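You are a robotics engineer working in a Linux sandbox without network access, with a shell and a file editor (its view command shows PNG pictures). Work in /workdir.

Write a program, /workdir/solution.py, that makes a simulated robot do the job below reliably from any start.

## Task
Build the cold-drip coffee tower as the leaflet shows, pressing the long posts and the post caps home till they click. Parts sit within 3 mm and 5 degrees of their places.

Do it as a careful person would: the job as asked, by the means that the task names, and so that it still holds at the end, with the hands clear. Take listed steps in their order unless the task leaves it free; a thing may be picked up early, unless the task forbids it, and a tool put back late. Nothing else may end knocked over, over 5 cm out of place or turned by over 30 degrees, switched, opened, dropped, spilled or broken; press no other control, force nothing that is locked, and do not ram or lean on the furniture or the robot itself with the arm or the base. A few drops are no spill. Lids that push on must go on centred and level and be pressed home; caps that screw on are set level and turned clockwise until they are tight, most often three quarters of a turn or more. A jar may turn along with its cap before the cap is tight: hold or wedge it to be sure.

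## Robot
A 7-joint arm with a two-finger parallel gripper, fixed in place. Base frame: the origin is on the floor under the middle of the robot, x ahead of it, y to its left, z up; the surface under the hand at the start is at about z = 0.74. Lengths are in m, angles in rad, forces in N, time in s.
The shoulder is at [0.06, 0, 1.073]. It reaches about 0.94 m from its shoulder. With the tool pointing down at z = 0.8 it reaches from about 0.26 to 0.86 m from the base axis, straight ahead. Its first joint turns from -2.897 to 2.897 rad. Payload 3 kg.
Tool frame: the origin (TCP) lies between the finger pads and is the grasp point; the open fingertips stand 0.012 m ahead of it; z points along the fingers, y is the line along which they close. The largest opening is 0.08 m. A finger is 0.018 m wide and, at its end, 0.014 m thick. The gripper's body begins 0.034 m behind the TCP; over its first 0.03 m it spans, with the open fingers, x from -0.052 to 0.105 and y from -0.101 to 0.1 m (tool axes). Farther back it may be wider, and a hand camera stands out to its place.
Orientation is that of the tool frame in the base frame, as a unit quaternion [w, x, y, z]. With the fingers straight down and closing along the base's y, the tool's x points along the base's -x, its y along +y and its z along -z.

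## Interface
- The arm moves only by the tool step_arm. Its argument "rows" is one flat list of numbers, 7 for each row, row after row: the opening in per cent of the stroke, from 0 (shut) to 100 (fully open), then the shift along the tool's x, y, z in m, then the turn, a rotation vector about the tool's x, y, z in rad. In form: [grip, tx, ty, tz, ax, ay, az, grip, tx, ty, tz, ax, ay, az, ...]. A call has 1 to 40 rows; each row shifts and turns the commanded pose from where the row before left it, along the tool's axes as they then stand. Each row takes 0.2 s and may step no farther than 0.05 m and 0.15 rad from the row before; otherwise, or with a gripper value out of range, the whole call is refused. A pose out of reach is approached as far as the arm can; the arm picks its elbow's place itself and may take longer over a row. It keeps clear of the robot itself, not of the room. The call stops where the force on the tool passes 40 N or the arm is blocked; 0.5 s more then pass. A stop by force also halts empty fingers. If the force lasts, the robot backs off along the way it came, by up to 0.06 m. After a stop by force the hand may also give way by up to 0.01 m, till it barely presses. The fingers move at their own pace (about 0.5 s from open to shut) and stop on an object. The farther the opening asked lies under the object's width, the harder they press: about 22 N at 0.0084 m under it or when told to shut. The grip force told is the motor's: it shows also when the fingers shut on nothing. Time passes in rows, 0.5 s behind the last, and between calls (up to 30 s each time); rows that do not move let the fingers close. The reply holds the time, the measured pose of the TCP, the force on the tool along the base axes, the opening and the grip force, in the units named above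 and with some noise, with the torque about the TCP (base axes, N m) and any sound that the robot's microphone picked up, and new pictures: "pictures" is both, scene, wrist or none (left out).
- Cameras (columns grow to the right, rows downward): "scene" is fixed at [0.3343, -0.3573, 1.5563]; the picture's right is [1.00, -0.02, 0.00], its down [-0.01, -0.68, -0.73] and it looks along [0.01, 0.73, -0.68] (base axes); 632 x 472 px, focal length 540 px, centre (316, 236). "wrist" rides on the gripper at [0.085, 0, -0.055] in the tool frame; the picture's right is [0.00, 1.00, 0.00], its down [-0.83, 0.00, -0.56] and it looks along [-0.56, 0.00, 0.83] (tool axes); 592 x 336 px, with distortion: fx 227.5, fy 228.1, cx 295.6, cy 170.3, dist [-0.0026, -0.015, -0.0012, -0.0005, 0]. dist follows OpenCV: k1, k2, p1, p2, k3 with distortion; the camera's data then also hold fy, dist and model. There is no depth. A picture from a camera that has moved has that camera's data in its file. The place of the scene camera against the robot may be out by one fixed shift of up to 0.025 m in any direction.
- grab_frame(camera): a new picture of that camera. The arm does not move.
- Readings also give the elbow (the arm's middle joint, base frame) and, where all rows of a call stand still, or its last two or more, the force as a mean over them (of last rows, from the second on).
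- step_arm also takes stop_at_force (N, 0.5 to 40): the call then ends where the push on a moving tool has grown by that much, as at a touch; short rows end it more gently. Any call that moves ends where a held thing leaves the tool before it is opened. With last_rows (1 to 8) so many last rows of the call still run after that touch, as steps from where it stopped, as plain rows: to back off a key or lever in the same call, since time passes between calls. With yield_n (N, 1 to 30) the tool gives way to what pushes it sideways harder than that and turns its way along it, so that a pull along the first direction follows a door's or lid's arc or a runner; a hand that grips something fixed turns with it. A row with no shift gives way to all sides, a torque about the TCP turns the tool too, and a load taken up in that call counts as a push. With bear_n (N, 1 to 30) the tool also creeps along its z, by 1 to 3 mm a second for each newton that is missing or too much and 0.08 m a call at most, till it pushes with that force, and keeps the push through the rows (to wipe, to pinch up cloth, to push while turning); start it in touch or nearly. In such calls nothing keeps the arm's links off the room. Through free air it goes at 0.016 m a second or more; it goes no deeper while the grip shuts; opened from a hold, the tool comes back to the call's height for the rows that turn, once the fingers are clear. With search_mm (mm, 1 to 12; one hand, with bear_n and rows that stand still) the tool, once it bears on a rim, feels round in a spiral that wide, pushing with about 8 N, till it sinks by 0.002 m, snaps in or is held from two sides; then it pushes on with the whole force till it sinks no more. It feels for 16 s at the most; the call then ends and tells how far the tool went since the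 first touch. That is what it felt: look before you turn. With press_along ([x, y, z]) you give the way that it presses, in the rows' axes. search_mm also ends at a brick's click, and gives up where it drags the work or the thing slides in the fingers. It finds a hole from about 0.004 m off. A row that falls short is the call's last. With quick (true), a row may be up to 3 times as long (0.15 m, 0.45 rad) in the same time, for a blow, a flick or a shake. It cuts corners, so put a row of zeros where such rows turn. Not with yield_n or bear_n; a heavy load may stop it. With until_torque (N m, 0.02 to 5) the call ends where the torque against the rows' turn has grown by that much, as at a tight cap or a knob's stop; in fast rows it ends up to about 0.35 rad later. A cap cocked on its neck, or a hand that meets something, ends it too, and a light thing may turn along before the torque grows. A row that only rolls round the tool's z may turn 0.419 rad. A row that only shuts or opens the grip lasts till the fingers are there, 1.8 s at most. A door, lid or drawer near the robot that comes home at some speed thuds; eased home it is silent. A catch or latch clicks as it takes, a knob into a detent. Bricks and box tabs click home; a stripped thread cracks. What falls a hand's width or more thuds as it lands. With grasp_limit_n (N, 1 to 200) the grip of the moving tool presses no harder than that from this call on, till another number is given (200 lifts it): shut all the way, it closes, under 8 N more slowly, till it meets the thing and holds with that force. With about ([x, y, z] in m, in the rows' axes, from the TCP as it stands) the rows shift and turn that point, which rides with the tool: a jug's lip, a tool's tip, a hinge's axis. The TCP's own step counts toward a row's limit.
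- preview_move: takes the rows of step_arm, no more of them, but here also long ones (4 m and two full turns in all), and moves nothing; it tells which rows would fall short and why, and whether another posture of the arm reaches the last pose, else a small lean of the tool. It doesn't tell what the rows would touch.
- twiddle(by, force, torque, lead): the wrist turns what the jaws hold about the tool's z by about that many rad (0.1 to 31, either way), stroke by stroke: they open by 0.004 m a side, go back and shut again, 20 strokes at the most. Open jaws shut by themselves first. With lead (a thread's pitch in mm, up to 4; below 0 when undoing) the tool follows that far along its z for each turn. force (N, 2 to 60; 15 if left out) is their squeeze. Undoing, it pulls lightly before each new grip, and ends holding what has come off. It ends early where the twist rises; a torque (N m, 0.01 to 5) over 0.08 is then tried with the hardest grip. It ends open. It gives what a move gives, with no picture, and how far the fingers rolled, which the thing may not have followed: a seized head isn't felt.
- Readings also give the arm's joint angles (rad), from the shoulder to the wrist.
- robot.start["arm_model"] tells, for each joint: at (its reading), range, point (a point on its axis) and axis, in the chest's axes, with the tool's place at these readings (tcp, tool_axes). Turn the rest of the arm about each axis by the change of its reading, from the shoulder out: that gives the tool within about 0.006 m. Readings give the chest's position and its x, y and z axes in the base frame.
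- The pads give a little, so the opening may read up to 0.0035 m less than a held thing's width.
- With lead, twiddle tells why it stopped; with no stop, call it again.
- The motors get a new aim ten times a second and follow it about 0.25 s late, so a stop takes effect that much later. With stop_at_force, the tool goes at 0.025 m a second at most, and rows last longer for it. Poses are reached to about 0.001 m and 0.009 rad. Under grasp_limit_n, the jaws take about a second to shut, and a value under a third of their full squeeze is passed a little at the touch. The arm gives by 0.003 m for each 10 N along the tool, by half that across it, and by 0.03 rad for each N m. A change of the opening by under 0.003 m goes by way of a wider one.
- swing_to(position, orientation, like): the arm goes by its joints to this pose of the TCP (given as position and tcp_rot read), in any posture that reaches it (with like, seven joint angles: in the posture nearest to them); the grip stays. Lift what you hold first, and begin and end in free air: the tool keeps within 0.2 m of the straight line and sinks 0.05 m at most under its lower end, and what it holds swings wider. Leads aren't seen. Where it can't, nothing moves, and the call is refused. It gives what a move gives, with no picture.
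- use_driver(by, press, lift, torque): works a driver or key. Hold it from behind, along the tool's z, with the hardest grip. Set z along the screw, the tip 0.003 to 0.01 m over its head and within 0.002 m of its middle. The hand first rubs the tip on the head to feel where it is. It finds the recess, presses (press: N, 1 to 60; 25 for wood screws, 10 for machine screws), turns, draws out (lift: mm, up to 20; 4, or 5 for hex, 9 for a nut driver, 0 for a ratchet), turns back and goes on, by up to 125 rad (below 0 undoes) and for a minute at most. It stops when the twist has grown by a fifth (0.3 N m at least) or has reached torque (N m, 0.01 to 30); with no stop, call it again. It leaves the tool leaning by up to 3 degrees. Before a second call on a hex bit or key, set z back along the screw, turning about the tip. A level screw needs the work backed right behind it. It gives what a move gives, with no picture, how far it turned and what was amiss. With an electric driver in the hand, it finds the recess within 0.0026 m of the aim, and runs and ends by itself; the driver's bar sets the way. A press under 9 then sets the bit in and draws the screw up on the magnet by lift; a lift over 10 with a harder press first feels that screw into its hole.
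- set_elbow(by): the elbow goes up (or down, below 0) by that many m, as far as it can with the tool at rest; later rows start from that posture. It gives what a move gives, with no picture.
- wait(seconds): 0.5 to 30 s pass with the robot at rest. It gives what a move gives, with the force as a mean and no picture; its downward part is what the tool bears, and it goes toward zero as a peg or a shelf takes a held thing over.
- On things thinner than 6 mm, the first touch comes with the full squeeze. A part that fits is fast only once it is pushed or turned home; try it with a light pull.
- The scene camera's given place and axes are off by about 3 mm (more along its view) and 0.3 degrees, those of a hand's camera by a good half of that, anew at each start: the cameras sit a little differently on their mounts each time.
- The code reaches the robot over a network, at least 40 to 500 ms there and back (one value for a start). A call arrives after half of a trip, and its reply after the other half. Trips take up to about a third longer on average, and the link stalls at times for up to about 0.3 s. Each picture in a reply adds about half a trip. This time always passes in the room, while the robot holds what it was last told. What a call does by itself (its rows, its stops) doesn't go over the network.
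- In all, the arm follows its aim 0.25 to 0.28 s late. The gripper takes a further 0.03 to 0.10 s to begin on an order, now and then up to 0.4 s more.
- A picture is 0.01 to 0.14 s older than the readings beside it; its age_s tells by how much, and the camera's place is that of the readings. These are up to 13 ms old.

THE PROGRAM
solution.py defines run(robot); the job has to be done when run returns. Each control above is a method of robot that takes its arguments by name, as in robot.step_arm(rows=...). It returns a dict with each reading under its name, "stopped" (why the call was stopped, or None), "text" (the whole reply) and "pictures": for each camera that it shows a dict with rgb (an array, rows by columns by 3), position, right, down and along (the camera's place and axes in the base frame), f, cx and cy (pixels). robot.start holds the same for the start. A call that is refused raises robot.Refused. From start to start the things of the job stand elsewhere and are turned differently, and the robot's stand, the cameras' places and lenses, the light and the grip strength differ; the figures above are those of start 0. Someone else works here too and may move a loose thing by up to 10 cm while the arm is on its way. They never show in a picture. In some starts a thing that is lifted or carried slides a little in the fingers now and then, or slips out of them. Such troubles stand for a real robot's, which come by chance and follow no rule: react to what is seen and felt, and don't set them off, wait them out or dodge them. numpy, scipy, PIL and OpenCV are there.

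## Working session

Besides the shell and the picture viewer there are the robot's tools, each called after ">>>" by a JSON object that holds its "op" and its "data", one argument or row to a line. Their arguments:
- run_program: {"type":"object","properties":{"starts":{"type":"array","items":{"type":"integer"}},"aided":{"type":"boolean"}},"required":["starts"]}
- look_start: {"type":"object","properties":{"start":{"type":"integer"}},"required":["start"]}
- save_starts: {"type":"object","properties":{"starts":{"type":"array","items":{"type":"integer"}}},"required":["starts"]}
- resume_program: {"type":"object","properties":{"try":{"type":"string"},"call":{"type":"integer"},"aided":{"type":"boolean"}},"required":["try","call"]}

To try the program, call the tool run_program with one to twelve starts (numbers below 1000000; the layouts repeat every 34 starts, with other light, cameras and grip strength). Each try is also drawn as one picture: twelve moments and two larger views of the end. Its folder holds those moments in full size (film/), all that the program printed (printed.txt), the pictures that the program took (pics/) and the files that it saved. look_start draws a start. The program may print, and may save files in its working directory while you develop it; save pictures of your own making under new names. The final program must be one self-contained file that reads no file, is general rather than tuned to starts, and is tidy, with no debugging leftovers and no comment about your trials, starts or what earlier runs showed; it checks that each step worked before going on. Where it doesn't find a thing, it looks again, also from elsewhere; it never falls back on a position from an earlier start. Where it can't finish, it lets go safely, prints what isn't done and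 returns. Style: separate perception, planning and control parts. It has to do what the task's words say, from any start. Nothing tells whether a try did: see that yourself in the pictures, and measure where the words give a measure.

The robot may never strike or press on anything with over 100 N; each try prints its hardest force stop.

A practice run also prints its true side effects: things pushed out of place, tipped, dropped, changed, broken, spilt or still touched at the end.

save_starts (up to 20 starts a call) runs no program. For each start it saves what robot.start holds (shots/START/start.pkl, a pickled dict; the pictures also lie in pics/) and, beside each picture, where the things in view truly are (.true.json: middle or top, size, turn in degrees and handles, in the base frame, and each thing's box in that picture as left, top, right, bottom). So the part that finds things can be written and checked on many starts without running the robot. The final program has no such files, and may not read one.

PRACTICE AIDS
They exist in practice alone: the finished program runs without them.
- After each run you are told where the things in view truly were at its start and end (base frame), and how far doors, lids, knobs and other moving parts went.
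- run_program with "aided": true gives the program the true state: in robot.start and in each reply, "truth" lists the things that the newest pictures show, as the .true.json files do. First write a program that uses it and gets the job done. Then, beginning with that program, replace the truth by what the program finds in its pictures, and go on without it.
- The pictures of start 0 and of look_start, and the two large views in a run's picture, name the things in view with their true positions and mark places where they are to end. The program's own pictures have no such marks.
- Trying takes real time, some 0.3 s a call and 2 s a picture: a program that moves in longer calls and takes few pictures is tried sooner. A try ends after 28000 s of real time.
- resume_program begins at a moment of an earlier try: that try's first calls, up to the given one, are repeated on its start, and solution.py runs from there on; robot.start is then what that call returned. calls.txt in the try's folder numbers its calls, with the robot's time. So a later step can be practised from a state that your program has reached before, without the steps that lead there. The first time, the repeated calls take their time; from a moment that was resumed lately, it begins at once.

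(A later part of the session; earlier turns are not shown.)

```bash
cd /workdir; sed -n 331,570p src/f_plan.py; cat src/g_arm.py
```

```text
def transfers(part, goal, bench):
    """The ways to move a part to a goal, the best first: one for each hold and each slant of the fingers to the part."""
    kind, columns, arrived = part.kind, obstacles(bench, part), Part(part.kind, goal)
    here, there = close_to(columns, part.middle), close_to(columns, goal.p)
    level, out = part.upright and arrived.upright, way_out(part, bench.tower)
    freed = Part(kind, part.pose.shifted(out + LIFT * UP))
    pairs = [(grips_for(part.pose, slant, hold, skew), grips_for(goal, slant, hold)) for slant, hold, skew in grip_choices(part, level)]
    choices = [(sum(min(grip.slant_cost for grip in grips) for grips in pair), *pair) for pair in pairs if all(pair)]
    found = []
    for least, takes, puts in [*sorted(choices, key=lambda choice: choice[0]), (np.inf, [], [])]:
        while found and found[0][0] < least + 1:
            cost, take, put = found.pop(0)
            path = route(take.on(part).shifted(out), put.on(arrived), columns, carried(kind, take.grasp(part)), low=True)
            if path:
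                yield Transfer(part, goal, take, put, cost, [take.on(part), take.on(part).shifted(out), *path])
        costs = [grip_cost(part, grip, here, jaw_gap(part), 0.04, bench.shunned)
                 if not out.any() or np.isfinite(grip_cost(freed, grip, here, 0, 0)) else np.inf for grip in takes]
        if np.isfinite(costs).any():
            rise = kind.entry * MM + HOVER
            costs = np.add.outer(costs, [grip_cost(arrived, grip, there, RELEASE_GAP, rise, bench.shunned) for grip in puts])
            if kind is SHELF and level:
                costs[np.subtract.outer(range(len(takes)), range(len(puts))) % (len(YAWS) // 3) > 0] = np.inf
            i, j = np.unravel_index(np.argmin(costs), costs.shape)
            if np.isfinite(costs[i, j]):
                found = sorted([*found, (costs[i, j], takes[i], puts[j])], key=lambda option: option[0])


def ways_to_fit(step, bench):
    """The ways to do a step. A fallen part goes first, then those near the tower, which hinders more as it grows."""
    parts = [part for part in bench.loose if part.kind is step.kind and (part.upright or step.kind is not SHELF)]
    for part in sorted(parts, key=lambda part: (part.upright, norm(part.pose.p - bench.tower[0].pose.p))):
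        for seat in sorted(seats(step, bench.tower), key=lambda pose: -norm(pose.p - part.pose.p)):
            yield from transfers(part, seat.shifted(step.drop * MM * UP), bench)


def imagined(bench, gone=(), come=()):
    """The bench as it would be without some of its loose parts, and with others."""
    other = copy(bench)
    other.loose = [part for part in bench.loose if part not in gone] + list(come)
    return other


def stranded(bench):
    """The parts that the hand could not bring to the tower from where they are when their turn comes."""
    future, found = bench, []
    for step in steps_left(bench.tower):
        way = next(ways_to_fit(step, future), None)
        part = way.part if way else next((part for part in future.loose if part.kind is step.kind), None)
        if part and not way:
            found.append(part)
        future = imagined(future, gone=[part])
        future.tower = future.tower + [Part(step.kind, seats(step, future.tower)[0])]
    return found


def in_the_way(part, bench):
    """The fewest of its neighbours that have to go before the hand can get at a part."""
    others = sorted((other for other in bench.loose if other is not part and other.kind.stands),
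                    key=lambda other: norm(flat(other.middle - part.middle)) - other.kind.radius)[:4]
    groups = (group for count in range(4) for group in combinations(others, count))
    return next((group for group in groups if can_take(part, imagined(bench, gone=group))), ())


def free_poses(part, shapes, bench, most):
    """Clear places within easy reach for a part in one of these poses about the origin, the best first."""
    columns, spots, table = obstacles(bench, part), bench.spots[:, :3], KDTree(bench.spots[:, :2])
    shy = [bench.tower[0], *(other for other in bench.loose if not other.upright and other is not part)]
    ease = np.min([np.hypot(*(spots - other.middle).T[:2]) for other in shy], 0).clip(0, 0.28)
    ease -= 0.4 * np.abs(np.hypot(*(spots - SHOULDER).T[:2]) - 0.54)
    options = []
    for shape in shapes:
        room = np.full(len(spots), 0.06)
        for x, y, _, radius in columns_of([Part(part.kind, shape)]):
            off, nearest = table.query(spots[:, :2] + [x, y])
            room = np.minimum(room, gaps(np.c_[spots + [x, y, 0], room], columns)[0].min(1) - radius)
            room = np.minimum(room, bench.spots[nearest, 3] - off - radius - 0.015)
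        options += [(2 * free + easy, shape.shifted(spot)) for spot, free, easy in zip(spots, room, ease) if free > 0.012]
    best = [part.pose]
    for _, pose in sorted(options, key=lambda option: -option[0]):
        if len(best) <= most and all(norm(pose.p - other.p) + 0.08 * norm(pose.axis - other.axis) > 0.05 for other in best):
            best.append(pose)
    return best[1:]


def ways_to_stand(part, bench):
    """The ways to stand a part in a clear place."""
    if part.kind.stands and can_take(part, bench):
        for pose in free_poses(part, [standing((0, 0, 0), part.pose.yaw)], bench, 8):
            yield from transfers(part, pose, bench)


def onward_cost(part, bench):
    """How awkward it is to set a fallen part upright: on the table, or else in its seat if that is ready."""
    step = next(step for step in steps_left(bench.tower) if step.kind is part.kind)
    ready = any(other.kind is step.guide for other in bench.tower)
    way = next(chain(ways_to_stand(part, bench), transfers(part, seats(step, bench.tower)[0], bench) if ready else ()), None)
    return way.cost if way else np.inf


def ways_to_lay(part, bench):
    """The ways to lay a fallen part in a clear place from which it is easier to set upright."""
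    kind = part.kind
    if part.upright or kind is SHELF or not can_take(part, bench):
        return
    shapes = [pointing(kind.radius * UP - kind.height / 2 * heading(yaw), heading(yaw)) for yaw in YAWS[::3]]
    awkward = []
    for pose in free_poses(part, shapes, bench, 30):
        laid = Part(kind, pose)
        way = next(transfers(part, pose, bench), None)
        cost = onward_cost(laid, imagined(bench, gone=[part], come=[laid])) if way else np.inf
        if cost < EASY:
            yield way
        elif way:
            awkward.append((cost, way))
    yield from (way for _, way in sorted(awkward, key=lambda option: option[0]))


def clear_sideways(tool, lower, whole):
    """Whether the hand can get to this pose from the side with shut fingers. lower leaves out the shelves and their load."""
    body = robot_balls(tool)
    high = body[body[:, 2] + body[:, 3] > UNDER_SHELF]
    return (headroom(tool) > 0 and clearances(placed(fingers(0), tool), lower).min() > 1 * MM
            and min(clearances(body, lower).min(), clearances(high, whole).min()) > 6 * MM)


def shoves(part, bench):
    """The ways to push a lying rod lengthwise with the shut fingers so that it can be taken.

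    Each is three poses of the tool: where it comes down, behind the rod, and at the end of the push.
    """
    kind, table = part.kind, KDTree(bench.spots[:, :2])
    if np.sin(part.pose.lean) < 0.9 or kind.height < 4 * kind.radius:
        return
    stump = copy(bench)
    stump.tower = [other for other in bench.tower if other.pose.p[2] < UNDER_SHELF]
    lower, whole, with_part = obstacles(stump, part), obstacles(bench, part), obstacles(bench)
    grips = [Grip(yaw, pitch, Hold(3.5, 0)) for pitch in np.arange(-42, 43, 7) * DEG for yaw in YAWS]
    for length, side in product(np.arange(20, 140, 15) * MM, (1, -1)):
        ahead = side * unit(flat(part.pose.axis))
        moved = Part(kind, part.pose.shifted(length * ahead))
        off, nearest = table.query((moved.middle + 0.03 * ahead)[:2])
        if (bench.spots[nearest, 3] - off < 0.03 or not can_slide(part, moved.pose, lower)
                or not can_take(moved, imagined(bench, gone=[part], come=[moved]))):
            continue
        behind = flat(part.middle) + TABLE * UP - (kind.height / 2 + 0.03) * ahead
        outward = cross(UP, ahead) * np.sign(cross(UP, ahead) @ (behind - bench.tower[0].pose.p))
        for out in (0.005, 0.03, 0.06):
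            spot = Part(CAP, standing(behind + out * outward))
            costs = [grip_cost(spot, grip, with_part, 0, 0.04, bench.shunned) for grip in grips]
            for index in np.argsort(costs)[:np.isfinite(costs).sum()]:
                down = grips[index].on(spot)
                start = down.shifted((0.005 - out) * outward)
                end = start.shifted((length + 0.018) * ahead)
                if all(clear_sideways(between(start, pose, share), lower, whole)
                       for pose in (end, down) for share in np.linspace(1, 0, 10)):
                    yield down, start, end
                    break


def pressing_pose(part, bench):
    """A pose in which the shut fingertips rest on top of a part, or None."""
    grips = [Grip(yaw, pitch, Hold(part.kind.height / MM, 0)) for pitch in PITCHES for yaw in YAWS[::2]]
    columns = obstacles(bench, part)
    costs = [grip_cost(part, grip, columns, 0.0, 0.01, bench.shunned) for grip in grips]
    tool = grips[np.argmin(costs)].on(part)
    return tool.shifted(-FINGERTIP * flat(tool.axis)) if np.isfinite(min(costs)) else None


def pillar_tops(tower):
    """The topmost part over each of the base's sockets, the one added last first."""
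    pillars = [[part for part in tower[1:] if norm(flat(part.pose.p - socket)) < 0.02] for socket in tower[0].pose(SOCKETS * MM)]
    return sorted((pillar[-1] for pillar in pillars if pillar), key=tower.index, reverse=True)


def backdrop_shift(way, hover, tower):
    """Where to hold a part, from over its seat, so that both stand out in a picture."""
    if way.part.kind is LONG_POST and way.part.upright:
        return flat(tower[0].pose.p - way.goal.p)
    return -2 * way.put.hold.offset * MM * hover.R[:, 1]


def next_probe(misses):
    """Where an opening most likely is (along, across), given the offsets at which a part caught on its rim."""
    grid = np.dstack(np.meshgrid(*[np.arange(-16, 17) * 0.5 * MM] * 2))
    chance = np.exp(-0.5 * ((grid / [3 * MM, 2 * MM]) ** 2).sum(2))
    for miss in misses:
        chance *= 1 - 0.9 * np.exp(-(np.linalg.norm(grid - miss, axis=2) / (1.3 * MM)) ** 4)
    return grid.reshape(-1, 2)[np.argmax(ndimage.gaussian_filter(chance, 1.5))]


def within_reach(pose):
    """The pose, or one nearer to the robot if the arm cannot stretch that far."""
    while headroom(pose) < 0 and outreach(pose.p) > 0.5:
        pose = pose.shifted(-0.01 * heading(azimuth(pose.p)))
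    return pose


def resting_pose(angle):
    """A pose high over everything on the table."""
    return Pose(polar(0.45, angle, TABLE + 0.52), hand_down(angle))


def survey_poses(base, turned=0.0):
    """Rows of places from which the hand camera sees the whole table round the base, the outer row last."""
    rows = [(0.33, -10, (-36, 0, 36)), (np.clip(outreach(base) - 0.1, 0.42, 0.55), 0, (45, 15, -15, -45)),
            (min(outreach(base) + 0.08, 0.72), 0, (-44, -22, 0, 22, 44))]
    return [[Pose(polar(radius, azimuth(base) + turn * DEG, TABLE + 0.32),
                  hand_down(azimuth(base) + turn * DEG + turned, pitch * DEG))
             for turn in turns] for radius, pitch, turns in rows]


def pose_toward(point, height, turn, back=0.03):
    spot = point - back * heading(azimuth(point) + turn * DEG)
    return Pose(polar(max(outreach(spot), 0.32), azimuth(spot), TABLE + height), hand_down(azimuth(spot) + turn * DEG))


def poses_round(point, height):
    """Three poses from which the hand camera looks at a point, each from another side."""
    return [pose_toward(point, height, turn) for turn in SIDES]


def poses_close_to(point, columns):
    """Poses on three sides of a point, each with as near and as free a view of it as the things round it allow."""
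    def rated(turn, back, aside):
        pose = within_reach(pose_toward(point, point[2] - TABLE + 0.15 + back / 2, turn + aside, back))
        pose = pose.shifted(rise_needed(robot_balls(pose), columns, 0.04) * UP)
        beside, above = gaps(np.linspace(point, pose(HAND_CAMERA), 20), columns)
        hidden = ((beside == 0) & (above < 0)).any(1).mean()
        feasible = headroom(pose) >= 0 and WRIST_TURN[0] <= (turn + aside) * DEG <= WRIST_TURN[1]
        return norm(pose(HAND_CAMERA) - point) + hidden + abs(aside) / 1000 + (not feasible), pose

    return [min((rated(turn, back, aside) for back in (0.03, 0.08, 0.13, 0.18) for aside in range(-50, 51, 25)),
                key=lambda option: option[0])[1] for turn in SIDES]


# ============================================================== control

class Trouble(Exception):
    """A step did not work. place is where to look for the cause, if not under the hand."""

    def __init__(self, message, place=None):
        super().__init__(message)
        self.place = place


class Dropped(Trouble):
    """The part has left the fingers."""


class Lost(Exception):
    """A part that the job needs cannot be found."""


class Arm:
    """Moves the tool, and keeps track of what it was told and of what it felt and heard."""

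    def __init__(self, robot):
        self.robot = robot
        self.clicks = 0     # joints heard to click home, less those heard to come loose
        self.note(robot.start)
        self.aim = self.tool
        self.jaws = STROKE

    def note(self, reply):
        self.reply = reply
        w, x, y, z = reply['tcp_rot']
        self.tool = Pose(reply['position'], Rotation.from_quat([x, y, z, w]).as_matrix())
        self.force = np.array(reply.get('mean force', reply['contact_force']))
        self.opening = reply['grip_width']
        for line in reply['text'].splitlines():
            if line.startswith('heard:'):
                self.clicks += line.count('snap') - line.count('pop')

    def rows(self, poses):
        rows = []
        for last, pose in zip([self.aim] + poses, poses):
            step = last.inverse() @ pose
            rows += [100 * self.jaws / STROKE, *step.p, *turn_of(step.R)]
        return [float(number) for number in rows]

    def can_follow(self, poses):
        """Whether the arm's joints would let the tool go through the poses."""
        picked = np.unique(np.linspace(0, len(poses) - 1, 38).round().astype(int))
        try:
            return 'row' not in self.robot.preview_move(rows=self.rows([poses[i] for i in picked])).get('would fall short', '')
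        except self.robot.Refused:
            return False

    def send(self, poses, **options):
        """One call with a row for each pose. Tells whether it ended at a touch that was asked for."""
        try:
            self.note(self.robot.step_arm(rows=self.rows(poses), **options))
        except self.robot.Refused as refusal:
            raise Trouble(f'the arm refused a move ({refusal})') from refusal
        began, self.aim = self.aim, poses[-1]
        stopped = self.reply['stopped']
        if stopped and 'as was asked' in self.reply['text']:
            way = unit(self.aim.p - began.p)
            self.aim = Pose(began.p + way * (way @ (self.tool.p - began.p)), began.R)
            return True
        if stopped or 'out of reach' in self.reply['text']:
            self.aim = self.tool
            if 'left the tool' in self.reply['text']:
                raise Dropped('the part slipped out of the fingers')
            raise Trouble(f'the arm was stopped ({stopped or "out of reach"})')
        return False

    def steps(self, poses, stride):
        steps = []
        for last, pose in zip([self.aim] + poses, poses):
            count = int(max(norm(pose.p - last.p) / stride, norm(turn_of(last.R.T @ pose.R)) / 0.14)) + 1
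            steps += [between(last, pose, (k + 1) / count) for k in range(count)]
        return steps

    def move(self, *poses, stride=0.04, rest=0, **options):
        """Goes through the poses in free air."""
        steps = self.steps(list(poses), stride) + [poses[-1]] * rest
        while len(steps) > 40:
            self.send(steps[:30])
            self.raise_elbow()
            steps = steps[30:]
        self.send(steps, **options)

    def raise_elbow(self):
        """Turns of the wrist make the elbow swing aside and down. This brings it back to where the plans take it to be."""
        if self.reply['elbow'][2] < arm_joints(self.tool)[1][2] - 6 * MM:
            self.note(self.robot.set_elbow(by=0.3))

    @property
    def twisted(self):
        angles = self.reply['joint angles']
        return abs(angles[2]) > 1.2 or abs(angles[4]) > 2.0

    def swing_to(self, pose):
        """Swings the arm by its joints to a pose, in the posture in which all its hinges are level."""
        x, y, z, w = Rotation.from_matrix(pose.R).as_quat().tolist()
        like = [azimuth(pose.p), 0.0, 0.0, 1.8, 0.0, 1.3, 0.0]
        with suppress(self.robot.Refused):
            self.note(self.robot.swing_to(position=pose.p.tolist(), orientation=[w, x, y, z], like=like))
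            self.aim = self.tool

    def climb(self, height):
        """Feels its way up toward that height, a stretch at a time where the joints are at their ends."""
        for _ in range(25):
            with suppress(Trouble):
                self.feel(max(height - self.tool.p[2], 0) * UP, 12, stride=0.01)
                break

    def feel(self, shift, force, stride=0.002):
        """Goes straight on, slowly, until the shift is made or the tool meets that force. Tells whether it did."""
        steps = self.steps([self.aim.shifted(shift)], stride) if norm(shift) > 0.5 * MM else []
        return any(self.send(steps[k:k + 40], stop_at_force=force) for k in range(0, len(steps), 40))

    def correct(self, pose, share=1.0):
        """Makes the move that the readings show to be left to a pose nearby, or a share of it."""
        self.move(Pose(self.aim.p + share * (pose.p - self.tool.p),
                       rotation(share * turn_of(pose.R @ self.tool.R.T)) @ self.aim.R), stride=0.02, rest=1)

    def sink_to(self, pose, force):
        """Goes level to over a pose nearby and feels its way down to it. Tells whether it met something."""
        down = max(self.tool.p[2] - pose.p[2], 0) * UP
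        self.correct(pose.shifted(down))
        return self.feel(-down, force, stride=0.005)

    def settle_at(self, pose, tolerance):
        for share in (1.0, 0.7, 0.6, 0.5):
            left = pose.p - self.tool.p
            if norm(left * [1, 1, 0.5]) < tolerance and norm(turn_of(pose.R @ self.tool.R.T)) < 0.008:
                break
            self.correct(pose, share)

    def set_jaws(self, opening):
        self.jaws = min(opening, STROKE)
        self.send([self.aim])

    def picture(self, *poses, stride=0.04):
        """What the hand camera shows once the tool has gone through the poses and come to rest."""
        self.move(*(poses or [self.aim]), stride=stride, rest=3 if poses else 0, pictures='wrist')
        return self.reply['pictures']['wrist']
```

```bash
cd /workdir; cat src/h_job.py
```

```text
# ============================================================== the job

LOOK_HEIGHT = 15 * MM
CLOSE_REACHES = (12, 8, 5, 3, 2, 1.5)
TOUCH, NUDGE = 3.5, 8
CLICK_FORCES, REFIT_FORCES = (14, 22, 30), (3.5, 8, 3.5, 14, 3.5, 22)
PROBES = (1, 4, 6, 8)   # how often a part is tried in its seat after each new look at it
SETBACKS = 14


class Builder:
    def __init__(self, robot):
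        self.arm, self.bench = Arm(robot), Bench()
        self.scene = View(robot.start['pictures']['scene'])
        self.correction = np.zeros(6)   # of the hand camera's place
        self.held = None                # the part in the fingers, its pose in the tool's axes
        self.way = None                 # the transfer begun last
        self.slid = 0.0                 # how far it has been seen to slide down since
        self.changed = True             # whether parts have come to new places since the last look ahead
        self.sweeps = 0                 # how often the table has been searched, each time from a little elsewhere

    # ---------------------------------------------------------- getting about

    def load(self):
        balls = fingers(self.arm.jaws if self.held is None else self.arm.opening)
        return balls if self.held is None else np.vstack([balls, carried(self.held.kind, self.held.pose)])

    def raised(self, pose, margin):
        """The pose, as much higher as it takes for the arm and its load to be clear of everything."""
        balls = np.vstack([robot_balls(pose), placed(self.load(), pose)])
        return pose.shifted(rise_needed(balls, obstacles(self.bench), margin) * UP)

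    def route_to(self, goal):
        """Poses that lead to the goal, straight or else by way of a high place; None if there are none."""
        def leg(start, end):
            return route(start, end, obstacles(self.bench), self.load(), low=self.held is not None)

        direct, high = leg(self.arm.aim, goal), resting_pose(azimuth(self.arm.aim.p + goal.p - SHOULDER))
        legs = [direct] if direct else [leg(self.arm.aim, high), leg(high, goal)]
        return list(chain(*legs)) if all(legs) else None

    def unwind(self):
        """Steep grips can leave the arm twisted. This undoes that, high over the table and with the hand empty."""
        if self.held is None and self.arm.twisted:
            high = resting_pose(azimuth(self.arm.tool.p))
            way = self.route_to(high)
            if way and self.arm.can_follow(way):
                self.arm.move(way[0], *way)
            else:
                self.arm.climb(min(high.p[2], self.arm.tool.p[2] + headroom(self.arm.tool)))
            self.arm.swing_to(high)

    def travel(self, *goals):
        """Goes up, across and down to the first of the goals that it can get to, feeling its way on the last stretch."""
        self.unwind()
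        poses = next(filter(None, map(self.route_to, goals)), None)
        if poses is None:
            raise Trouble('the arm has no clear way')
        self.arm.move(poses[0], *poses[:-1])
        self.arm.raise_elbow()
        if self.arm.feel(poses[-1].p - self.arm.aim.p, 5, stride=0.005):
            raise Trouble('the hand met something on its way down')

    def choose(self, ways):
        """The first of the transfers that the arm can make from here, or None."""
        self.unwind()
        for way in ways:
            if max(abs(way.take.pitch), abs(way.put.pitch)) < 25 * DEG:
                return way
            approach = self.route_to(way.path[0])
            if approach and self.arm.can_follow(approach + way.path):
                return way
        return None

    # ---------------------------------------------------------- looking

    def view(self, *poses):
        return View(self.arm.picture(*poses), self.arm.tool, self.arm.opening, self.correction)

    def views_from(self, poses):
        """A view from each pose, or from over it, with the empty hand. Poses that it cannot get to are left out."""
        views = []
        for pose in poses:
            self.unwind()
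            way = self.route_to(self.raised(within_reach(pose), 0.04))
            if way:
                self.arm.move(way[0])
                self.arm.jaws = 4 * MM
                views.append(self.view(*way))
                self.arm.raise_elbow()
        return views

    def find_base(self):
        """Roughly where the base is: from the scene camera, or else by looking round."""
        guesses = Chart([self.scene], SHOULDER, 0.9).guesses(BASE, 1)
        ahead = azimuth(self.arm.tool.p)
        for turn in (0, -70, 70):
            if not guesses:
                views = self.views_from(survey_poses(polar(0.55, ahead + turn * DEG, TABLE))[0])
                guesses = Chart(views, SHOULDER, 0.9).guesses(BASE, 1)
        if not guesses:
            raise Trouble('the tower base is nowhere to be seen')
        return guesses[0][0]

    def survey(self):
        """Looks over the whole table, calibrates the hand camera on the base, and finds the parts."""
        middle = self.find_base()
        near, between_rows, far = survey_poses(middle)
        views = self.views_from(near + between_rows)
        twins = self.views_from([pose.nudged([0, shift, 0, 0, 0, 0]) for pose in far for shift in (-0.015, 0.015)])
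        views += twins[::2]
        seen = views
        for _ in range(3):
            middle = next((point for point, _ in Chart(seen, middle, 0.25).guesses(BASE, 1)), middle)
            seen = self.views_from(poses_round(middle, 0.24))
            base = with_sockets(seen, Part(BASE, standing(middle)))
            self.correction, base.pose, fit = calibrate(seen + best_views(views, base, 4), base)
            if fit.support > 0.6:
                break
        else:
            raise Trouble('the tower base could not be measured')
        for view in views + twins + seen:
            view.camera = view.given.nudged(self.correction)
        self.bench.tower = [base]
        self.bench.take_in(Chart(views + seen, middle, 0.7))
        self.bench.clutter = clutter_in(zip(twins[::2], twins[1::2]), self.bench.parts)
        self.search(views + seen)
        self.bench.clutter = clutter_in(zip(twins[::2], twins[1::2]), self.bench.parts)
        self.bench.spots = Chart(views + seen, middle, 0.7).table_points(self.bench.parts)

    def search(self, views=()):
        """Looks over the whole table, from two sides if need be, for whatever is missing."""
        middle, views = self.bench.tower[0].pose.p, list(views)
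        for turned in (np.pi, 0.0):
            if self.bench.missing():
                self.sweeps += 1
                views += self.views_from(chain(*survey_poses(middle, turned + 0.3 * np.sin(self.sweeps))))
                self.find_standing(views, middle, 0.7)
        self.find_strays(views, middle, 0.7)

    def look_closer(self, part, views):
        """The part as it shows from close by, whichever way up it is; None if it is not there."""
        others = [other for other in self.bench.parts if other is not part]
        closer = self.views_from(poses_close_to(part.middle, obstacles(self.bench, part)))
        return find_astray(closer + best_views(views, part, 2), part.kind, others, poses_near(part))

    def find_standing(self, views, middle, half):
        """Seeks the missing parts upright on the table, and makes sure that each one found has not in fact toppled."""
        for part in self.bench.take_in(Chart(views, middle, half)):
            seen = self.look_closer(part, views)
            if seen and not seen.upright:
                part.pose = seen.pose

    def find_strays(self, views, middle, half):
        """Seeks the missing parts in any pose, and goes to have a close look at each that the views suggest."""
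        for kind in self.bench.missing():
            part = self.bench.stray(views, kind, middle, half)
            part = part and self.look_closer(part, views)
            if part:
                self.bench.take_back(part)

    def review(self, place):
        """Looks round a place where something went wrong, and finds the parts that are no longer where they were."""
        bench = self.bench
        views = self.views_from(poses_round(place, 0.26))
        if norm(flat(place - bench.tower[0].pose.p)) < 0.15 and not bench.follow_tower(views):
            views += self.views_from(poses_round(bench.tower[0].pose.p, 0.4))
            if not bench.follow_tower(views):
                raise Trouble('the tower is nowhere to be seen')
        bench.check(views, place)
        self.find_standing(views, place, 0.25)
        self.find_strays(views, place, 0.25)
        self.search()
        self.changed = True

    def measure_tower(self, view):
        """Follows the tower if the view shows it to have slid a little."""
        held = [Part(self.held.kind, view.tool @ self.held.pose)] if self.held else []
        motion, fit = locate([view], self.bench.tower, self.bench.loose + held, 2 * MM, 0.02, CLOSE_REACHES[1:])
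        if fit.count > 60:
            if fit.support < 0.4:
                raise Trouble('the tower is not where it was')
            self.bench.move_tower(motion)

    def regrasp(self, grasp):
        self.slid += max(self.arm.tool(self.held.pose.p)[2] - self.arm.tool(grasp.p)[2], 0)
        self.held.pose = grasp

    def measure_grasp(self, *poses):
        view = self.view(*poses)
        self.regrasp(locate_in_hand(view, self.held.kind, self.held.pose))
        return view

    # ---------------------------------------------------------- handling

    def take(self, way):
        """Looks at the part once more from just over it, grips it and lifts it."""
        self.way, part, kind, arm = way, way.part, way.part.kind, self.arm
        tool = way.take.on(part)
        over = (columns_of([part])[:, 2].max() + LOOK_HEIGHT + way.take.depth - tool.p[2]) * UP
        arm.jaws = way.take.opening(jaw_gap(part))
        self.travel(tool.shifted(over))
        turns = kind is SHELF or not part.upright
        motion, fit = locate([self.view()], [part], self.bench.parts, 4 * MM, 0.03 * turns, CLOSE_REACHES)
        if fit.support < 0.45:
            raise Trouble(f'the {kind.name} is not where it was')
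        part.pose = motion @ part.pose
        way.take.yaw += motion.yaw
        tool = way.take.on(part)
        if arm.sink_to(tool, TOUCH):
            if arm.tool.p[2] > tool.p[2] + 4 * MM:
                raise Trouble(f'the fingers met something over the {kind.name}')
            tool = at_height(tool, arm.tool.p[2] + 1.5 * MM)
        arm.settle_at(tool, 1.0 * MM)
        arm.set_jaws(0)
        if abs(arm.opening + 1 * MM - way.take.width) > 2.2 * MM:
            arm.set_jaws(way.take.opening(jaw_gap(part)))
            raise Trouble(f'the fingers did not get hold of the {kind.name}')
        self.held = Part(kind, squared_up(kind, arm.tool.inverse() @ part.pose))
        self.bench.remove(part)
        out, self.slid = way_out(part, self.bench.tower), 0.0
        part.pose = (arm.tool @ self.held.pose if way.take.skew else part.pose).shifted(out)
        self.measure_grasp(*(arm.aim.shifted(share * LIFT * UP) for share in (0.13, 0.33, 0.6, 1)))
        if arm.feel(out, NUDGE, stride=0.005):
            raise Trouble(f'the {kind.name} is caught under the shelf')

    def holding_at(self, goal, grip):
        """The tool's pose, near that grip, at which the held part is at the goal."""
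        grasp, R = self.held.pose, hand_down(grip.yaw, grip.pitch)
        R = swing_between(R @ grasp.axis, goal.axis) @ R
        if self.held.kind is SHELF and self.way.part.upright:
            R = rotation(UP * wrap(goal.yaw - Pose(R=R @ grasp.R).yaw, 120 * DEG)) @ R
        return Pose(goal.p - R @ grasp.p, R)

    def lower_into(self, goal, grip, entry, probes, misses, beyond=4 * MM, slack=1.6 * MM):
        """Lowers the held part to the goal, or up to beyond it, and tells whether it clicked or came within slack of it.

        Where it catches on a rim, the place is added to misses, and the part is lifted and tried a little to the side.
        """
        arm, axes, clicks = self.arm, np.array([heading(grip.yaw), heading(grip.yaw + np.pi / 2)]), self.arm.clicks

        def offset():
            return (arm.tool @ self.held.pose).p - goal.p

        for _ in range(probes):
            start = self.holding_at(goal, grip).shifted((entry + 3 * MM) * UP + next_probe(misses) @ axes)
            if not arm.sink_to(start, TOUCH):
                arm.settle_at(start, 0.6 * MM)
                depth = max(beyond, self.slid * (self.slid > 2.5 * MM))
                for force, stride in ((TOUCH, 2 * MM), (NUDGE, 1 * MM)):
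                    arm.feel(-(offset()[2] + depth) * UP, force, stride)
                    if offset()[2] < 1.6 * MM or arm.clicks > clicks:
                        return True
            self.regrasp(self.held.pose.shifted(slide_in_hand(self.view(), self.held.kind, self.held.pose)))
            if offset()[2] < slack:
                return True
            misses.append(axes @ offset())
            arm.move(arm.aim.shifted(max(entry + 5 * MM - offset()[2], 5 * MM) * UP), stride=0.005, rest=2)
        return False

    def let_go(self):
        """Opens the fingers and draws them up off the part. Returns the part where it was left."""
        part, arm = Part(self.held.kind, self.arm.tool @ self.held.pose), self.arm
        self.held = None
        arm.set_jaws(self.way.put.opening(RELEASE_GAP))
        rise = columns_of([part])[:, 2].max() + 0.025 - arm.aim.p[2]
        higher = np.clip(headroom(arm.aim), rise, rise + 0.035)
        arm.move(arm.aim.shifted(rise * UP), arm.aim.shifted(higher * UP), stride=0.01)
        return part

    def set_down(self, goal, grip, slot=None):
        """Puts the held part on the table, or back in its slot of the rack."""
        entry = self.held.kind.entry * MM if slot else 0.0
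        self.travel(self.holding_at(goal, grip).shifted((entry + HOVER) * UP))
        self.measure_grasp()
        if not slot:
            if not self.arm.sink_to(self.holding_at(goal, grip).shifted(5 * MM * UP), TOUCH):
                self.arm.feel(-(9 * MM + self.slid) * UP, TOUCH)
        elif not self.lower_into(goal, grip, entry, sum(PROBES), []):
            raise Trouble(f'the {self.held.kind.name} does not go back into the rack')
        part = self.let_go()
        self.bench.add(Part(part.kind, goal if slot else Pose(flat(part.pose.p) + goal.p[2] * UP, goal.R), slot))

    def press(self, part, forces, clicks):
        """Presses on a part of the tower with the shut fingers, with each force in turn, until that many joints have clicked."""
        arm, tool = self.arm, pressing_pose(part, self.bench)
        if tool is not None:
            arm.jaws = 0
            self.travel(tool.shifted(8 * MM * UP))
            arm.settle_at(tool.shifted(5 * MM * UP), 1.0 * MM)
            for force in forces:
                if arm.clicks < clicks:
                    arm.feel((tool.p[2] - arm.tool.p[2] - 14 * MM) * UP, force, stride=0.001)
            arm.move(tool.shifted(20 * MM * UP), stride=0.01)

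    # ---------------------------------------------------------- the steps

    def line_up(self, step, way):
        """Brings the held part near its seat, and measures it and the tower in one view. Returns the seat and the grip."""
        hover = self.holding_at(way.goal, way.put).shifted(((step.kind.entry - step.drop) * MM + HOVER) * UP)
        self.travel(self.raised(within_reach(hover.shifted(backdrop_shift(way, hover, self.bench.tower))), 0.02), hover)
        self.measure_tower(self.measure_grasp())
        seat = min(seats(step, self.bench.tower), key=lambda pose: norm(pose.p - way.goal.p))
        grip = replace(way.put, yaw=way.put.yaw + seat.yaw - way.goal.yaw)
        hover = self.holding_at(seat, grip).shifted((step.kind.entry * MM + HOVER) * UP)
        if hover.p[2] > self.arm.tool.p[2] + 3 * MM:
            self.arm.move(self.arm.aim.shifted((hover.p[2] - self.arm.tool.p[2]) * UP))
        return seat, grip

    def fit(self, step, way):
        """Puts the held part into its seat, and looks whether it is there."""
        misses, entry = [], (step.kind.entry - step.drop) * MM
        for probes in PROBES:
            grasp = self.held.pose
            seat, grip = self.line_up(step, way)
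            if norm(grasp.p - self.held.pose.p) > 1.5 * MM:
                misses.clear()
            if self.lower_into(seat.shifted(step.drop * MM * UP), grip, entry, probes, misses,
                               beyond=0.0 if step.drop else 4 * MM, slack=entry / 2 if step.socket else 1.6 * MM):
                break
        else:
            raise Trouble(f'the {step.kind.name} does not go in')
        pose = standing(seat.p, self.let_go().pose.yaw)
        part, view = Part(step.kind, pose), self.view()
        motion, fit = locate([view], [part], self.bench.parts, 1.5 * MM, 0.01 * (step.kind is SHELF))
        if fit.count > 20 and (fit.support < 0.5 or norm(motion(seat.p) - seat.p) > 3 * MM):
            raise Trouble(f'the {step.kind.name} does not sit right')
        self.bench.tower.append(part)
        self.measure_tower(view)
        part.pose = motion @ pose

    def clicks_due(self):
        return sum(step.clicks for step in LEAFLET) - sum(step.clicks for step in steps_left(self.bench.tower))

    def secure(self):
        """Presses on the pillars in turn, as long as a joint that should be home was last heard to be loose."""
        for force in REFIT_FORCES:
            for part in pillar_tops(self.bench.tower):
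                if self.arm.clicks < self.clicks_due():
                    self.press(part, [force], self.clicks_due())

    def move_aside(self, ways):
        """Takes a part to a clear place, by the first of these ways that the arm can make. Tells whether there was one."""
        way = self.choose(ways)
        if way:
            self.take(way)
            self.set_down(way.goal, way.put)
            self.bench.staged.append(self.bench.loose[-1].middle)
            if not (way.part.upright and way.goal.lean < UPRIGHT):
                self.review(self.bench.loose[-1].middle)
        return way is not None

    def shove(self, part):
        """Pushes a lying part to where the hand can take it. Tells whether there was a way."""
        arm = self.arm
        for down, start, end in shoves(part, self.bench):
            arm.jaws = 0
            approach = self.route_to(down)
            if approach and arm.can_follow([*approach, start, end]):
                self.travel(down)
                arm.settle_at(down, 1.0 * MM)
                with suppress(Trouble):
                    if not arm.feel(start.p - down.p, TOUCH, stride=0.004):
                        arm.feel(end.p - start.p, TOUCH, stride=0.004)
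                for pose in (start, down):
                    arm.feel(pose.p + 3 * MM * UP - arm.aim.p, NUDGE, stride=0.004)
                self.bench.shunned.append(down)
                self.review(part.middle + (end.p - start.p) / 2)
                return True
        return False

    def make_way(self, part):
        """Moves a part to where the hand can bring it from, or else what stands in its way. Tells whether it could."""
        bench = self.bench
        if self.move_aside(chain(ways_to_stand(part, bench), ways_to_lay(part, bench))):
            return True
        return any([self.move_aside(ways_to_stand(other, bench)) for other in in_the_way(part, bench)]) or self.shove(part)

    def prepare(self):
        """Sees to one part that has fallen over or is badly placed. Tells whether there was any."""
        bench = self.bench
        for part in [part for part in bench.loose if not part.upright]:
            in_turn = part.kind is steps_left(bench.tower)[0].kind
            by_tower = norm(flat(part.middle - bench.tower[0].pose.p)) < BASE.radius + part.kind.height / 2
            awkward = onward_cost(part, bench) > EASY if in_turn or part.kind.stands else by_tower
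            if awkward and not bench.is_staged(part) and self.move_aside(ways_to_lay(part, bench)):
                return True
            if self.move_aside(ways_to_stand(part, bench)):
                return True
        return any(self.make_way(part) for part in stranded(bench) if not bench.is_staged(part))

    def advance(self, step):
        """Does the step, or what has to be done before it."""
        if self.bench.tower[-1].kind in (LONG_POST, CAP) and not step.clicks:
            self.secure()
        if self.changed and self.prepare():
            return
        self.changed = False
        wanted = [part for part in self.bench.loose if part.kind is step.kind]
        if not wanted:
            self.search()
            if not any(part.kind is step.kind for part in self.bench.loose):
                raise Lost(f'the {step.kind.name} is nowhere to be seen')
            return
        way = self.choose(ways_to_fit(step, self.bench))
        if way is None:
            if not any(self.make_way(part) for part in wanted):
                raise Trouble(f'the hand cannot get at the {step.kind.name}', wanted[0].middle)
            return
        self.take(way)
        self.arm.clicks = min(self.arm.clicks, self.clicks_due())
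        clicks = self.arm.clicks + 1
        self.fit(step, way)
        if step.clicks and self.arm.clicks < clicks:
            self.press(self.bench.tower[-1], CLICK_FORCES, clicks)

    def free_hand(self):
        """Puts back what is held, and lifts the hand clear."""
        arm = self.arm
        if self.held and arm.opening < self.way.take.width - 5 * MM:
            self.held = None
        self.unwind()
        if arm.feel(self.raised(arm.aim, HOVER).p - arm.aim.p, 12, stride=0.005) and self.held:
            self.let_go()
        if self.held:
            try:
                self.set_down(self.way.part.pose, self.way.take, self.way.part.slot)
            except Trouble as trouble:
                if self.held and not isinstance(trouble, Dropped):
                    arm.feel((TABLE + 0.016 - arm.tool.p[2]) * UP, TOUCH, stride=0.005)
                    self.let_go()
                self.held = None

    def withdraw(self):
        """Takes the hand up and away from the tower."""
        self.travel(resting_pose(azimuth(self.bench.tower[0].pose.p if self.bench.tower else self.arm.tool.p) + 40 * DEG))

    def build(self):
        """Works through the leaflet. After a setback it looks at what has changed and goes on from there."""
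        self.survey()
        place, setbacks = None, 0
        for _ in range(len(LEAFLET) + 3 * SETBACKS):
            try:
                if place is not None:
                    self.free_hand()
                    self.review(place)
                    place = None
                for step in steps_left(self.bench.tower)[:1]:
                    self.advance(step)
                if not steps_left(self.bench.tower):
                    return self.secure()
            except Trouble as trouble:
                print(f'Setback: {trouble}.')
                place = next(point for point in (place, trouble.place, self.arm.tool.p) if point is not None)
                setbacks += 1
                if isinstance(trouble, Dropped):
                    self.held = None
                else:
                    self.bench.shunned += [self.arm.tool, *(self.way.path[:1] if self.way else ())]
                if setbacks == SETBACKS:
                    break

    def report(self):
        left = [step.kind.name for step in steps_left(self.bench.tower)]
        if left:
            print(f'Not done: these parts are not in the tower: {", ".join(left)}.')
        if self.arm.clicks < self.clicks_due():
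            print('Not done: a post or a cap was not heard to click home.')
        elif not left:
            print('The tower is built.')


def run(robot):
    builder = Builder(robot)
    for stage in (builder.build, builder.free_hand, builder.withdraw):
        try:
            stage()
        except (Trouble, Lost, robot.Refused) as trouble:
            print(f'Stopped: {trouble}.')
    builder.report()
```

```bash
cd /workdir; cat dev/debug.py; cat dev/g.sh; cat dev/plan.py; cat dev/drop.py; cat dev/drops.json; ls runs | tail -20
```

```text
# ---- development logging
import pickle as _pk, sys as _sys, time as _time, traceback as _tb, functools as _ft
np.set_printoptions(precision=1, suppress=True, linewidth=200)
_S = dict(n=0, calls=0, depth=0, b=None, log=None)
def _log(*a): print(*a, file=_S['log'])
def _wrap(owner, name, after):
    get = (lambda: owner[name]) if isinstance(owner, dict) else (lambda: getattr(owner, name))
    f = get()
    def g(*a, **k):
        r = f(*a, **k); after(r, *a, **k); return r
    owner.__setitem__(name, g) if isinstance(owner, dict) else setattr(owner, name, g)
def _before(owner, name, before):
    f = getattr(owner, name)
    def g(*a, **k):
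        before(*a, **k); return f(*a, **k)
    setattr(owner, name, g)
def _mm(p): return (p - [0, 0, TABLE]) * 1e3
def _desc(p): return '%s %s lean %.0f to %.0f%s' % (p.kind.name, _mm(p.pose.p), p.pose.lean / DEG, np.arctan2(p.pose.axis[1], p.pose.axis[0]) / DEG, ' slot' * bool(p.slot))
def _state(b):
    P = lambda p: (p.kind.name, p.pose.p, p.pose.R, p.slot and p.slot[1:])
    return dict(tower=[P(p) for p in b.bench.tower], loose=[P(p) for p in b.bench.loose], held=b.held and P(b.held), clutter=b.bench.clutter, corr=b.correction,
                rack=b.bench.rack and (b.bench.rack.p, b.bench.rack.R), spots=b.bench.spots, slots=[(k.name, u, v) for k, u, v in b.bench.slots], clicks=b.arm.clicks)
def _view(v, b, *a):
    p = dict(b.arm.reply['pictures']['wrist']); p['png'] = cv2.imencode('.png', p.pop('rgb'))[1]
    v.n = _S['n']; _S['n'] += 1
    _pk.dump(dict(p, tcp=b.arm.tool.p, R=b.arm.tool.R, w=b.arm.opening, state=_state(b), call=_S['calls'], truth=b.arm.reply.get('truth')), open(f'v{v.n:03d}.pkl', 'wb'))
_wrap(Builder, 'view', _view)
_note = Arm.note
def _n(self, reply):
    _note(self, reply); _S['calls'] += 1
    for l in reply['text'].splitlines():
        if l.startswith('heard:'): _log('      HEARD', l[6:], 'net', self.clicks, 'call', _S['calls'] - 1, 'F', self.force, 'z %.1f' % ((self.tool.p[2] - TABLE) * 1e3))
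    if (reply['stopped'] and 'as was asked' not in reply['text'] or 'out of reach' in reply['text']) and not _S.get('elbow'): _log('      STOP call', _S['calls'] - 1, [l for l in reply['text'].splitlines() if l.split(':')[0] not in ('t', 'tcp_rot', 'torque', 'elbow', 'chest position', 'chest axes')])
Arm.note = _n
def _loc(r, views, parts, *a, **k):
    if len(views) == 1: _log(f'    v{getattr(views[0], "n", -1)} locate', parts[0].kind.name if len(parts) == 1 else f'tower{len(parts)}', r[1].x * 1e3, 'sup %.2f n %d' % (r[1].support, r[1].count))
_wrap(globals(), 'locate', _loc)
_wrap(globals(), 'fit_in_hand', lambda r, v, kind, g, sp, reaches: reaches[0] != 7 and _log(f'    v{v.n} inhand', 'firm' if sp[2] < .001 else 'loose', r[1].x * 1e3, 'foot', (r[0].p - g.p) * 1e3, 'sup %.2f n %d w %.1f' % (r[1].support, r[1].count, v.opening * 1e3)))
_wrap(globals(), 'slide_in_hand', lambda r, v, kind, g: norm(r) > 0 and _log(f'    v{v.n}', 'SLIDE' if norm(r) > .002 else 'slide', r * 1e3))
_before(Builder, 'shove', lambda b, part: _log('  SHOVE', _desc(part)))
_wrap(globals(), 'find_astray', lambda r, views, kind, *a: _log('  ASTRAY', kind.name, 'views', [v.n for v in views], '->', r and _desc(r)))
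def _corr(r, arm, pose, share=1.0): _S.setdefault('res', []).append('%.1f/%.0f' % (norm((pose.p - arm.tool.p) * [1, 1, .5]) * 1e3, norm(turn_of(pose.R @ arm.tool.R.T)) * 1e3))
_wrap(Arm, 'correct', _corr)
_wrap(Arm, 'settle_at', lambda *a: _log('    settle', *_S.pop('res', [])))
def _can(r, arm, poses): _log('    preview', r); _S['calls'] += 1
_wrap(Arm, 'can_follow', _can)
_wrap(globals(), 'calibrate', lambda r, *a: _log('calibrate', r[0] * 1e3, 'base', r[1].p * 1e3, 'sup %.2f' % r[2].support))
def _feel(r, arm, shift, force, *a, **k):
    b = _S['b']
    if r or (b.held and shift[2] < 0 and force != 5) or force > 5:
        _log('    feel %.0f mm %.1f N' % (shift[2] * 1e3, force), 'touch' if r else 'free', 'F', arm.force, 'w %.1f' % (arm.opening * 1e3), *(('foot', _mm((arm.tool @ b.held.pose).p)) if b.held else ('tip', _mm(arm.tool([0, 0, FINGERTIP])))))
_wrap(Arm, 'feel', _feel)
def _t(b, way):
    a, c = way.take.on(way.part), way.put.on(Part(way.part.kind, way.goal))
    _log(f'TAKE {way.part.kind.name} call {_S["calls"] - 1} t {b.arm.reply["t"]:.0f} at', _mm(way.part.pose.p), 'lean %.0f pitch %.0f->%.0f turn %.0f->%.0f hold %d skew %.0f cost %.1f goal' % (way.part.pose.lean / DEG, way.take.pitch / DEG, way.put.pitch / DEG, attitude(a)[0] / DEG, attitude(c)[0] / DEG, way.take.hold.offset or way.take.hold.height, way.take.skew / DEG, way.cost), _mm(way.goal.p), 'lean %.0f' % (way.goal.lean / DEG))
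_before(Builder, 'take', _t)
_wrap(Bench, 'take_in', lambda r, bench, chart, *a, **k: _log('  take_in', len(chart.views), 'views; missing', [k.name for k in bench.missing()]))
_wrap(Bench, 'check', lambda r, bench, views, place: _log('  CHECK views', [v.n for v in views], 'at', _mm(place), 'missing', [k.name for k in bench.missing()]))
_wrap(Bench, 'follow_tower', lambda r, bench, views: _log('  follow_tower', r, _mm(bench.tower[0].pose.p)))
_wrap(Bench, 'add', lambda r, bench, part: _log('  ADD', _desc(part)))
_ti = Trouble.__init__
def _tinit(self, *a):
    _ti(self, *a); _log('  TROUBLE', a[:1], 'call', _S['calls'] - 1)
Trouble.__init__ = _tinit
_before(Builder, 'press', lambda b, part, forces, clicks: _log('  PRESS', part.kind.name, _mm(part.pose(UP * part.kind.height)), forces))
_wrap(Builder, '__init__', lambda r, b, robot: _S.update(b=b))
_run = run
def run(robot):
    _S['log'] = open('log.txt', 'w', buffering=1); t = _time.process_time()
    try: _run(robot)
    except Exception: _log(_tb.format_exc()); print('EXCEPTION')
    finally:
        b = _S['b']; _pk.dump(_state(b), open('state_end.pkl', 'wb')); _log('END cpu %.0f s, t %.0f, calls %d, tower %d, clicks %d' % (_time.process_time() - t, b.arm.reply['t'], _S['calls'], len(b.bench.tower), b.arm.clicks))
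def _re(arm):
    j = arm.reply['joint angles']; d = (arm_joints(arm.tool)[1][2] - arm.reply['elbow'][2]) * 1e3
    _S['elbow'] = 1
    if d > 25 or abs(j[2]) > 1.2: _log('    elbow low %.0f' % d, np.array(j))
_before(Arm, 'raise_elbow', _re)
_wrap(Arm, 'raise_elbow', lambda *a: _S.update(elbow=0))
_wrap(Arm, 'swing_to', lambda r, arm, pose: _log('    UNTWIST', np.array(arm.reply['joint angles'])))
#!/bin/bash
# g.sh RUN [from-line]: events without the routine takes
grep -n "TAKE\|TROUBLE\|FORCED\|ASTRAY\|ADD\|UNTWIST\|SHOVE\|SLIDE\|STOP\|END\|Error\|pop" /workdir/runs/$1/log.txt | awk -F: -v a=${2:-0} -v b=${3:-99999} '$1>=a && $1<=b' | sed 's/  */ /g; s/ call [0-9]* t / t/; s/ skew -\?0 / /; s/ lean 0 pitch -\?0->-\?0//; s/TROUBLE (.the /!! /; s/.,) call/ @/; s/ lean 0$//; s/views \[\([0-9]*\).*\] -> [a-z]* [a-z]*/v\1/' | cut -c1-170
import sys,time; sys.path.insert(0,'/workdir/dev')
from P import *
import os
def hull_spots(B):
    C=Chart([],B.tower[0].pose.p,.7); C.laid=lambda *a:(np.zeros((C.size,C.size)),np.zeros((C.size,C.size))); return C.table_points(B.parts)
def seen_spots(run,B):
    corr=loadv(run,20).state['corr']; V=[loadv(run,n) for n in list(range(7))+list(range(7,17,2))+[17,18,19]]
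    for v in V: v.camera=v.given.nudged(corr)
    return Chart(V,B.tower[0].pose.p,.7).table_points(loadv(run,20).tower+loadv(run,20).loose)
def bench_of(s):
    f=f'/workdir/dev/bench/{s%34}.pkl'
    T=fulltruth(s); B=Bench(); b=T['tower base'][0]; B.tower=[Part(BASE,standing(b.p,b.yaw+90*DEG))]
    B.rack=standing(flat(T['short post'][1].p)+UP*TABLE,T['short post'][1].yaw); B.loose=racked(B.rack,RACK_SLOTS)
    for k in KINDS[1:]:
        if not k.raised: B.loose+=[Part(k,standing(P.p,P.yaw+90*DEG)) for P in T[k.name]]
    if os.path.exists(f):
        d=pickle.load(open(f,'rb')); B.clutter=d['clutter']; B.loose=[p for p in B.loose if p.kind is not CAP]+[Part(CAP,standing(p)) for n,p in d['parts'] if n=='post cap']
    B.spots=hull_spots(B)
    while sum(p.kind is CAP for p in B.loose)<3: B.loose.append(Part(CAP,standing(free_poses(Part(CAP,Pose()),[Pose()],B,1)[0].p)))
    return B
def bench_from(run,n):
    v=loadv(run,n); st=v.state; B=Bench(); B.tower,B.loose=v.tower,v.loose; B.clutter=st['clutter']; B.spots=st['spots'] if np.shape(st['spots'])[1]==4 else seen_spots(run,B); B.rack=Pose(*st['rack']); B.slots=[(KN[k],u,w) for k,u,w in st['slots']]
    return B
def nm(k): return k.name[:2]+k.name.split()[1][:2]
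class Dry(Builder):
    """The job's logic with no robot."""
    def __init__(s,B): s.bench=B; s.changed=True; s.held=None; s.o=[]; s.arm=type('A',(),dict(clicks=99))(); s.tall=[]
    def choose(s,ways): return next(iter(ways),None)
    def take(s,way):
        s.bench.remove(way.part); s.way=way; g=way.path[0].inverse()@way.part.pose
        top=max((p@g).p[2] for p in way.path)-TABLE; s.tall.append(top) if way.part.kind is LONG_POST else 0
        s.tag=f'{nm(way.part.kind)}:{way.take.pitch/DEG:.0f}'+(f'>{way.put.pitch/DEG:.0f}h{way.take.hold.height:.0f}' if not way.part.upright else '')+f'/{way.cost:.0f}'
    def set_down(s,goal,grip,slot=None): s.bench.add(Part(s.way.part.kind,goal)); s.o.append(('LAY ' if goal.lean>1 else 'STAND ')+s.tag)
    def fit(s,step,way):
        s.bench.tower.append(Part(step.kind,way.goal.shifted(-step.drop*MM*UP)))
        if abs(way.take.pitch)>.4 or way.cost>25 or not way.part.upright: s.o.append(s.tag)
    def shove(s,part):
        for _,tool,end in shoves(part,s.bench):
            shift=end.p-tool.p
            s.o.append('SHOVE %.0f pitch %.0f'%(norm(shift)*1e3,attitude(tool)[1]/DEG)); part.pose=part.pose.shifted(shift-unit(shift)*.018); s.changed=True; return True
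        return False
    def review(s,p): s.changed=True
    def search(s): pass
    def press(s,*a): pass
    def secure(s): pass
    def go(s,stop=20):
        t=time.time()
        try:
            for _ in range(40):
                if len(s.bench.tower)<stop: s.advance(steps_left(s.bench.tower)[0])
        except (Trouble,Lost) as e: s.o.append(f'FAIL {e}')
        return ', '.join(s.o)+' | '+' '.join('%.0f'%(z*1e3) for z in s.tall)+' | %.0fs'%(time.time()-t)
if __name__=='__main__':
  for s in map(int,sys.argv[1:]):
    B=bench_of(s); print(s,'r%.2f'%outreach(B.tower[0].pose.p),Dry(B).go(),flush=True)

# ---- forced drops (development only)
import os as _os, re as _rx, json as _js
_start = int((_rx.findall(r'start(\d+)', _os.getcwd()) or [-1])[-1])
_plan = _js.load(open('/workdir/dev/drops.json')).get(str(_start), {})
_drops, _stop, _count = [tuple(d) for d in _plan.get('drops', [])], _plan.get('stop'), {}
class _Done(Exception): pass
_take0, _travel0, _advance0 = Builder.take, Builder.travel, Builder.advance
def _take(b, way):
    _count[way.part.kind.name] = _count.get(way.part.kind.name, 0) + 1
    _take0(b, way)
def _travel(b, *goals):
    goal = next(g for g in goals if b.route_to(g) or g is goals[-1])
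    hit = [d for d in _drops if b.held and d[0] == b.held.kind.name and d[1] == _count[d[0]]]
    if hit:
        _drops.remove(hit[0]); poses = b.route_to(goal); steps = b.arm.steps(poses[:-1], 0.04)
        k = max(int(hit[0][2] * len(steps)), 0)
        if k > 3: b.arm.move(*steps[:k - 3])
        rows = b.arm.rows(steps[max(k - 3, 0):k + 3])
        for i in range(7 * min(k, 2), len(rows), 7): rows[i] = min(100, (b.way.take.hold.width + 12) / .8)
        b.arm.note(b.arm.robot.step_arm(rows=rows)); b.arm.aim = b.arm.tool
        b.arm.set_jaws(0); _log('  FORCED DROP', hit[0], _mm(b.arm.tool.p))
        raise Dropped('the part slipped out of the fingers')
    _travel0(b, *goals)
def _advance(b, step):
    if _stop and len(b.bench.tower) >= _stop: raise _Done()
    _advance0(b, step)
Builder.take, Builder.travel, Builder.advance = _take, _travel, _advance
_build0 = Builder.build
def _build(b):
    try: _build0(b)
    except _Done: pass
Builder.build = _build
SETBACKS = _plan.get('setbacks', 6)
_run1 = run
def run(robot):
    if not _plan: return print('no plan', _os.getcwd())
    _run1(robot)
_survey0, _advance1, _hid = Builder.survey, Builder.advance, []
def _survey(b):
    _survey0(b)
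    if 'tangent' in _plan:
        B = b.bench; part = next(p for p in B.loose if p.kind is SHORT_POST); c = B.tower[0].pose.p
        F = imagined(B, gone=[p for p in B.loose if p.kind not in (CAP, FLASK, FLASK_LID, NEEDLE)]); F.tower = list(B.tower)
        for step in LEAFLET[:11]: F.tower.append(Part(step.kind, seats(step, F.tower)[0]))
        for a, s in product(np.arange(0, 360, 30) * DEG + azimuth(c), (1, -1)):
            t = s * heading(a + np.pi / 2); pose = pointing(c + _plan['tangent'] * MM * heading(a) + .01 * UP - .0645 * t, t); laid = Part(SHORT_POST, pose)
            if clearances(np.c_[pose(np.linspace(0, .129, 9)[:, None] * UP), [.01] * 9], obstacles(B)).min() < .004 or can_take(laid, imagined(F, come=[laid])): continue
            way = b.choose(transfers(part, pose, B))
            if way and next(shoves(laid, imagined(F, come=[laid])), None):
                b.take(way); b.set_down(way.goal, way.put); _hid.append(B.clutter); B.clutter = np.vstack([B.clutter, columns_of([B.loose.pop()])]); _log('  TANGENT laid'); break
def _advance2(b, step):
    if _hid and len(b.bench.tower) == 12: b.bench.clutter = _hid.pop()
    _advance1(b, step)
Builder.survey, Builder.advance = _survey, _advance2
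{"83":{"drops":[["glass carafe",1,0.3],["short post",1,0.5],["valve needle",1,0.3]],"setbacks":9},
 "84":{"drops":[["long post",2,0.7],["grounds cylinder",1,0.2],["short post",3,0.3]],"setbacks":9},
 "85":{"drops":[["round shelf",1,0.2],["short post",2,0.7],["water flask",1,0.15]],"setbacks":9},
 "86":{"tangent":108,"drops":[["flask lid",1,0.6]],"setbacks":9},
 "87":{"drops":[["long post",3,0.9],["short post",1,0.25],["post cap",1,0.9]],"setbacks":9},
 "88":{"tangent":106,"drops":[["valve needle",1,0.7]],"setbacks":9}}
032_start81
032_start82
033_start83
033_start84
033_start85
033_start86
033_start87
033_start88
034_start121
034_start89
034_start90
034_start91
034_start92
034_start93
034_start94
034_start95
034_start96
034_start97
034_start98
034_start99
```

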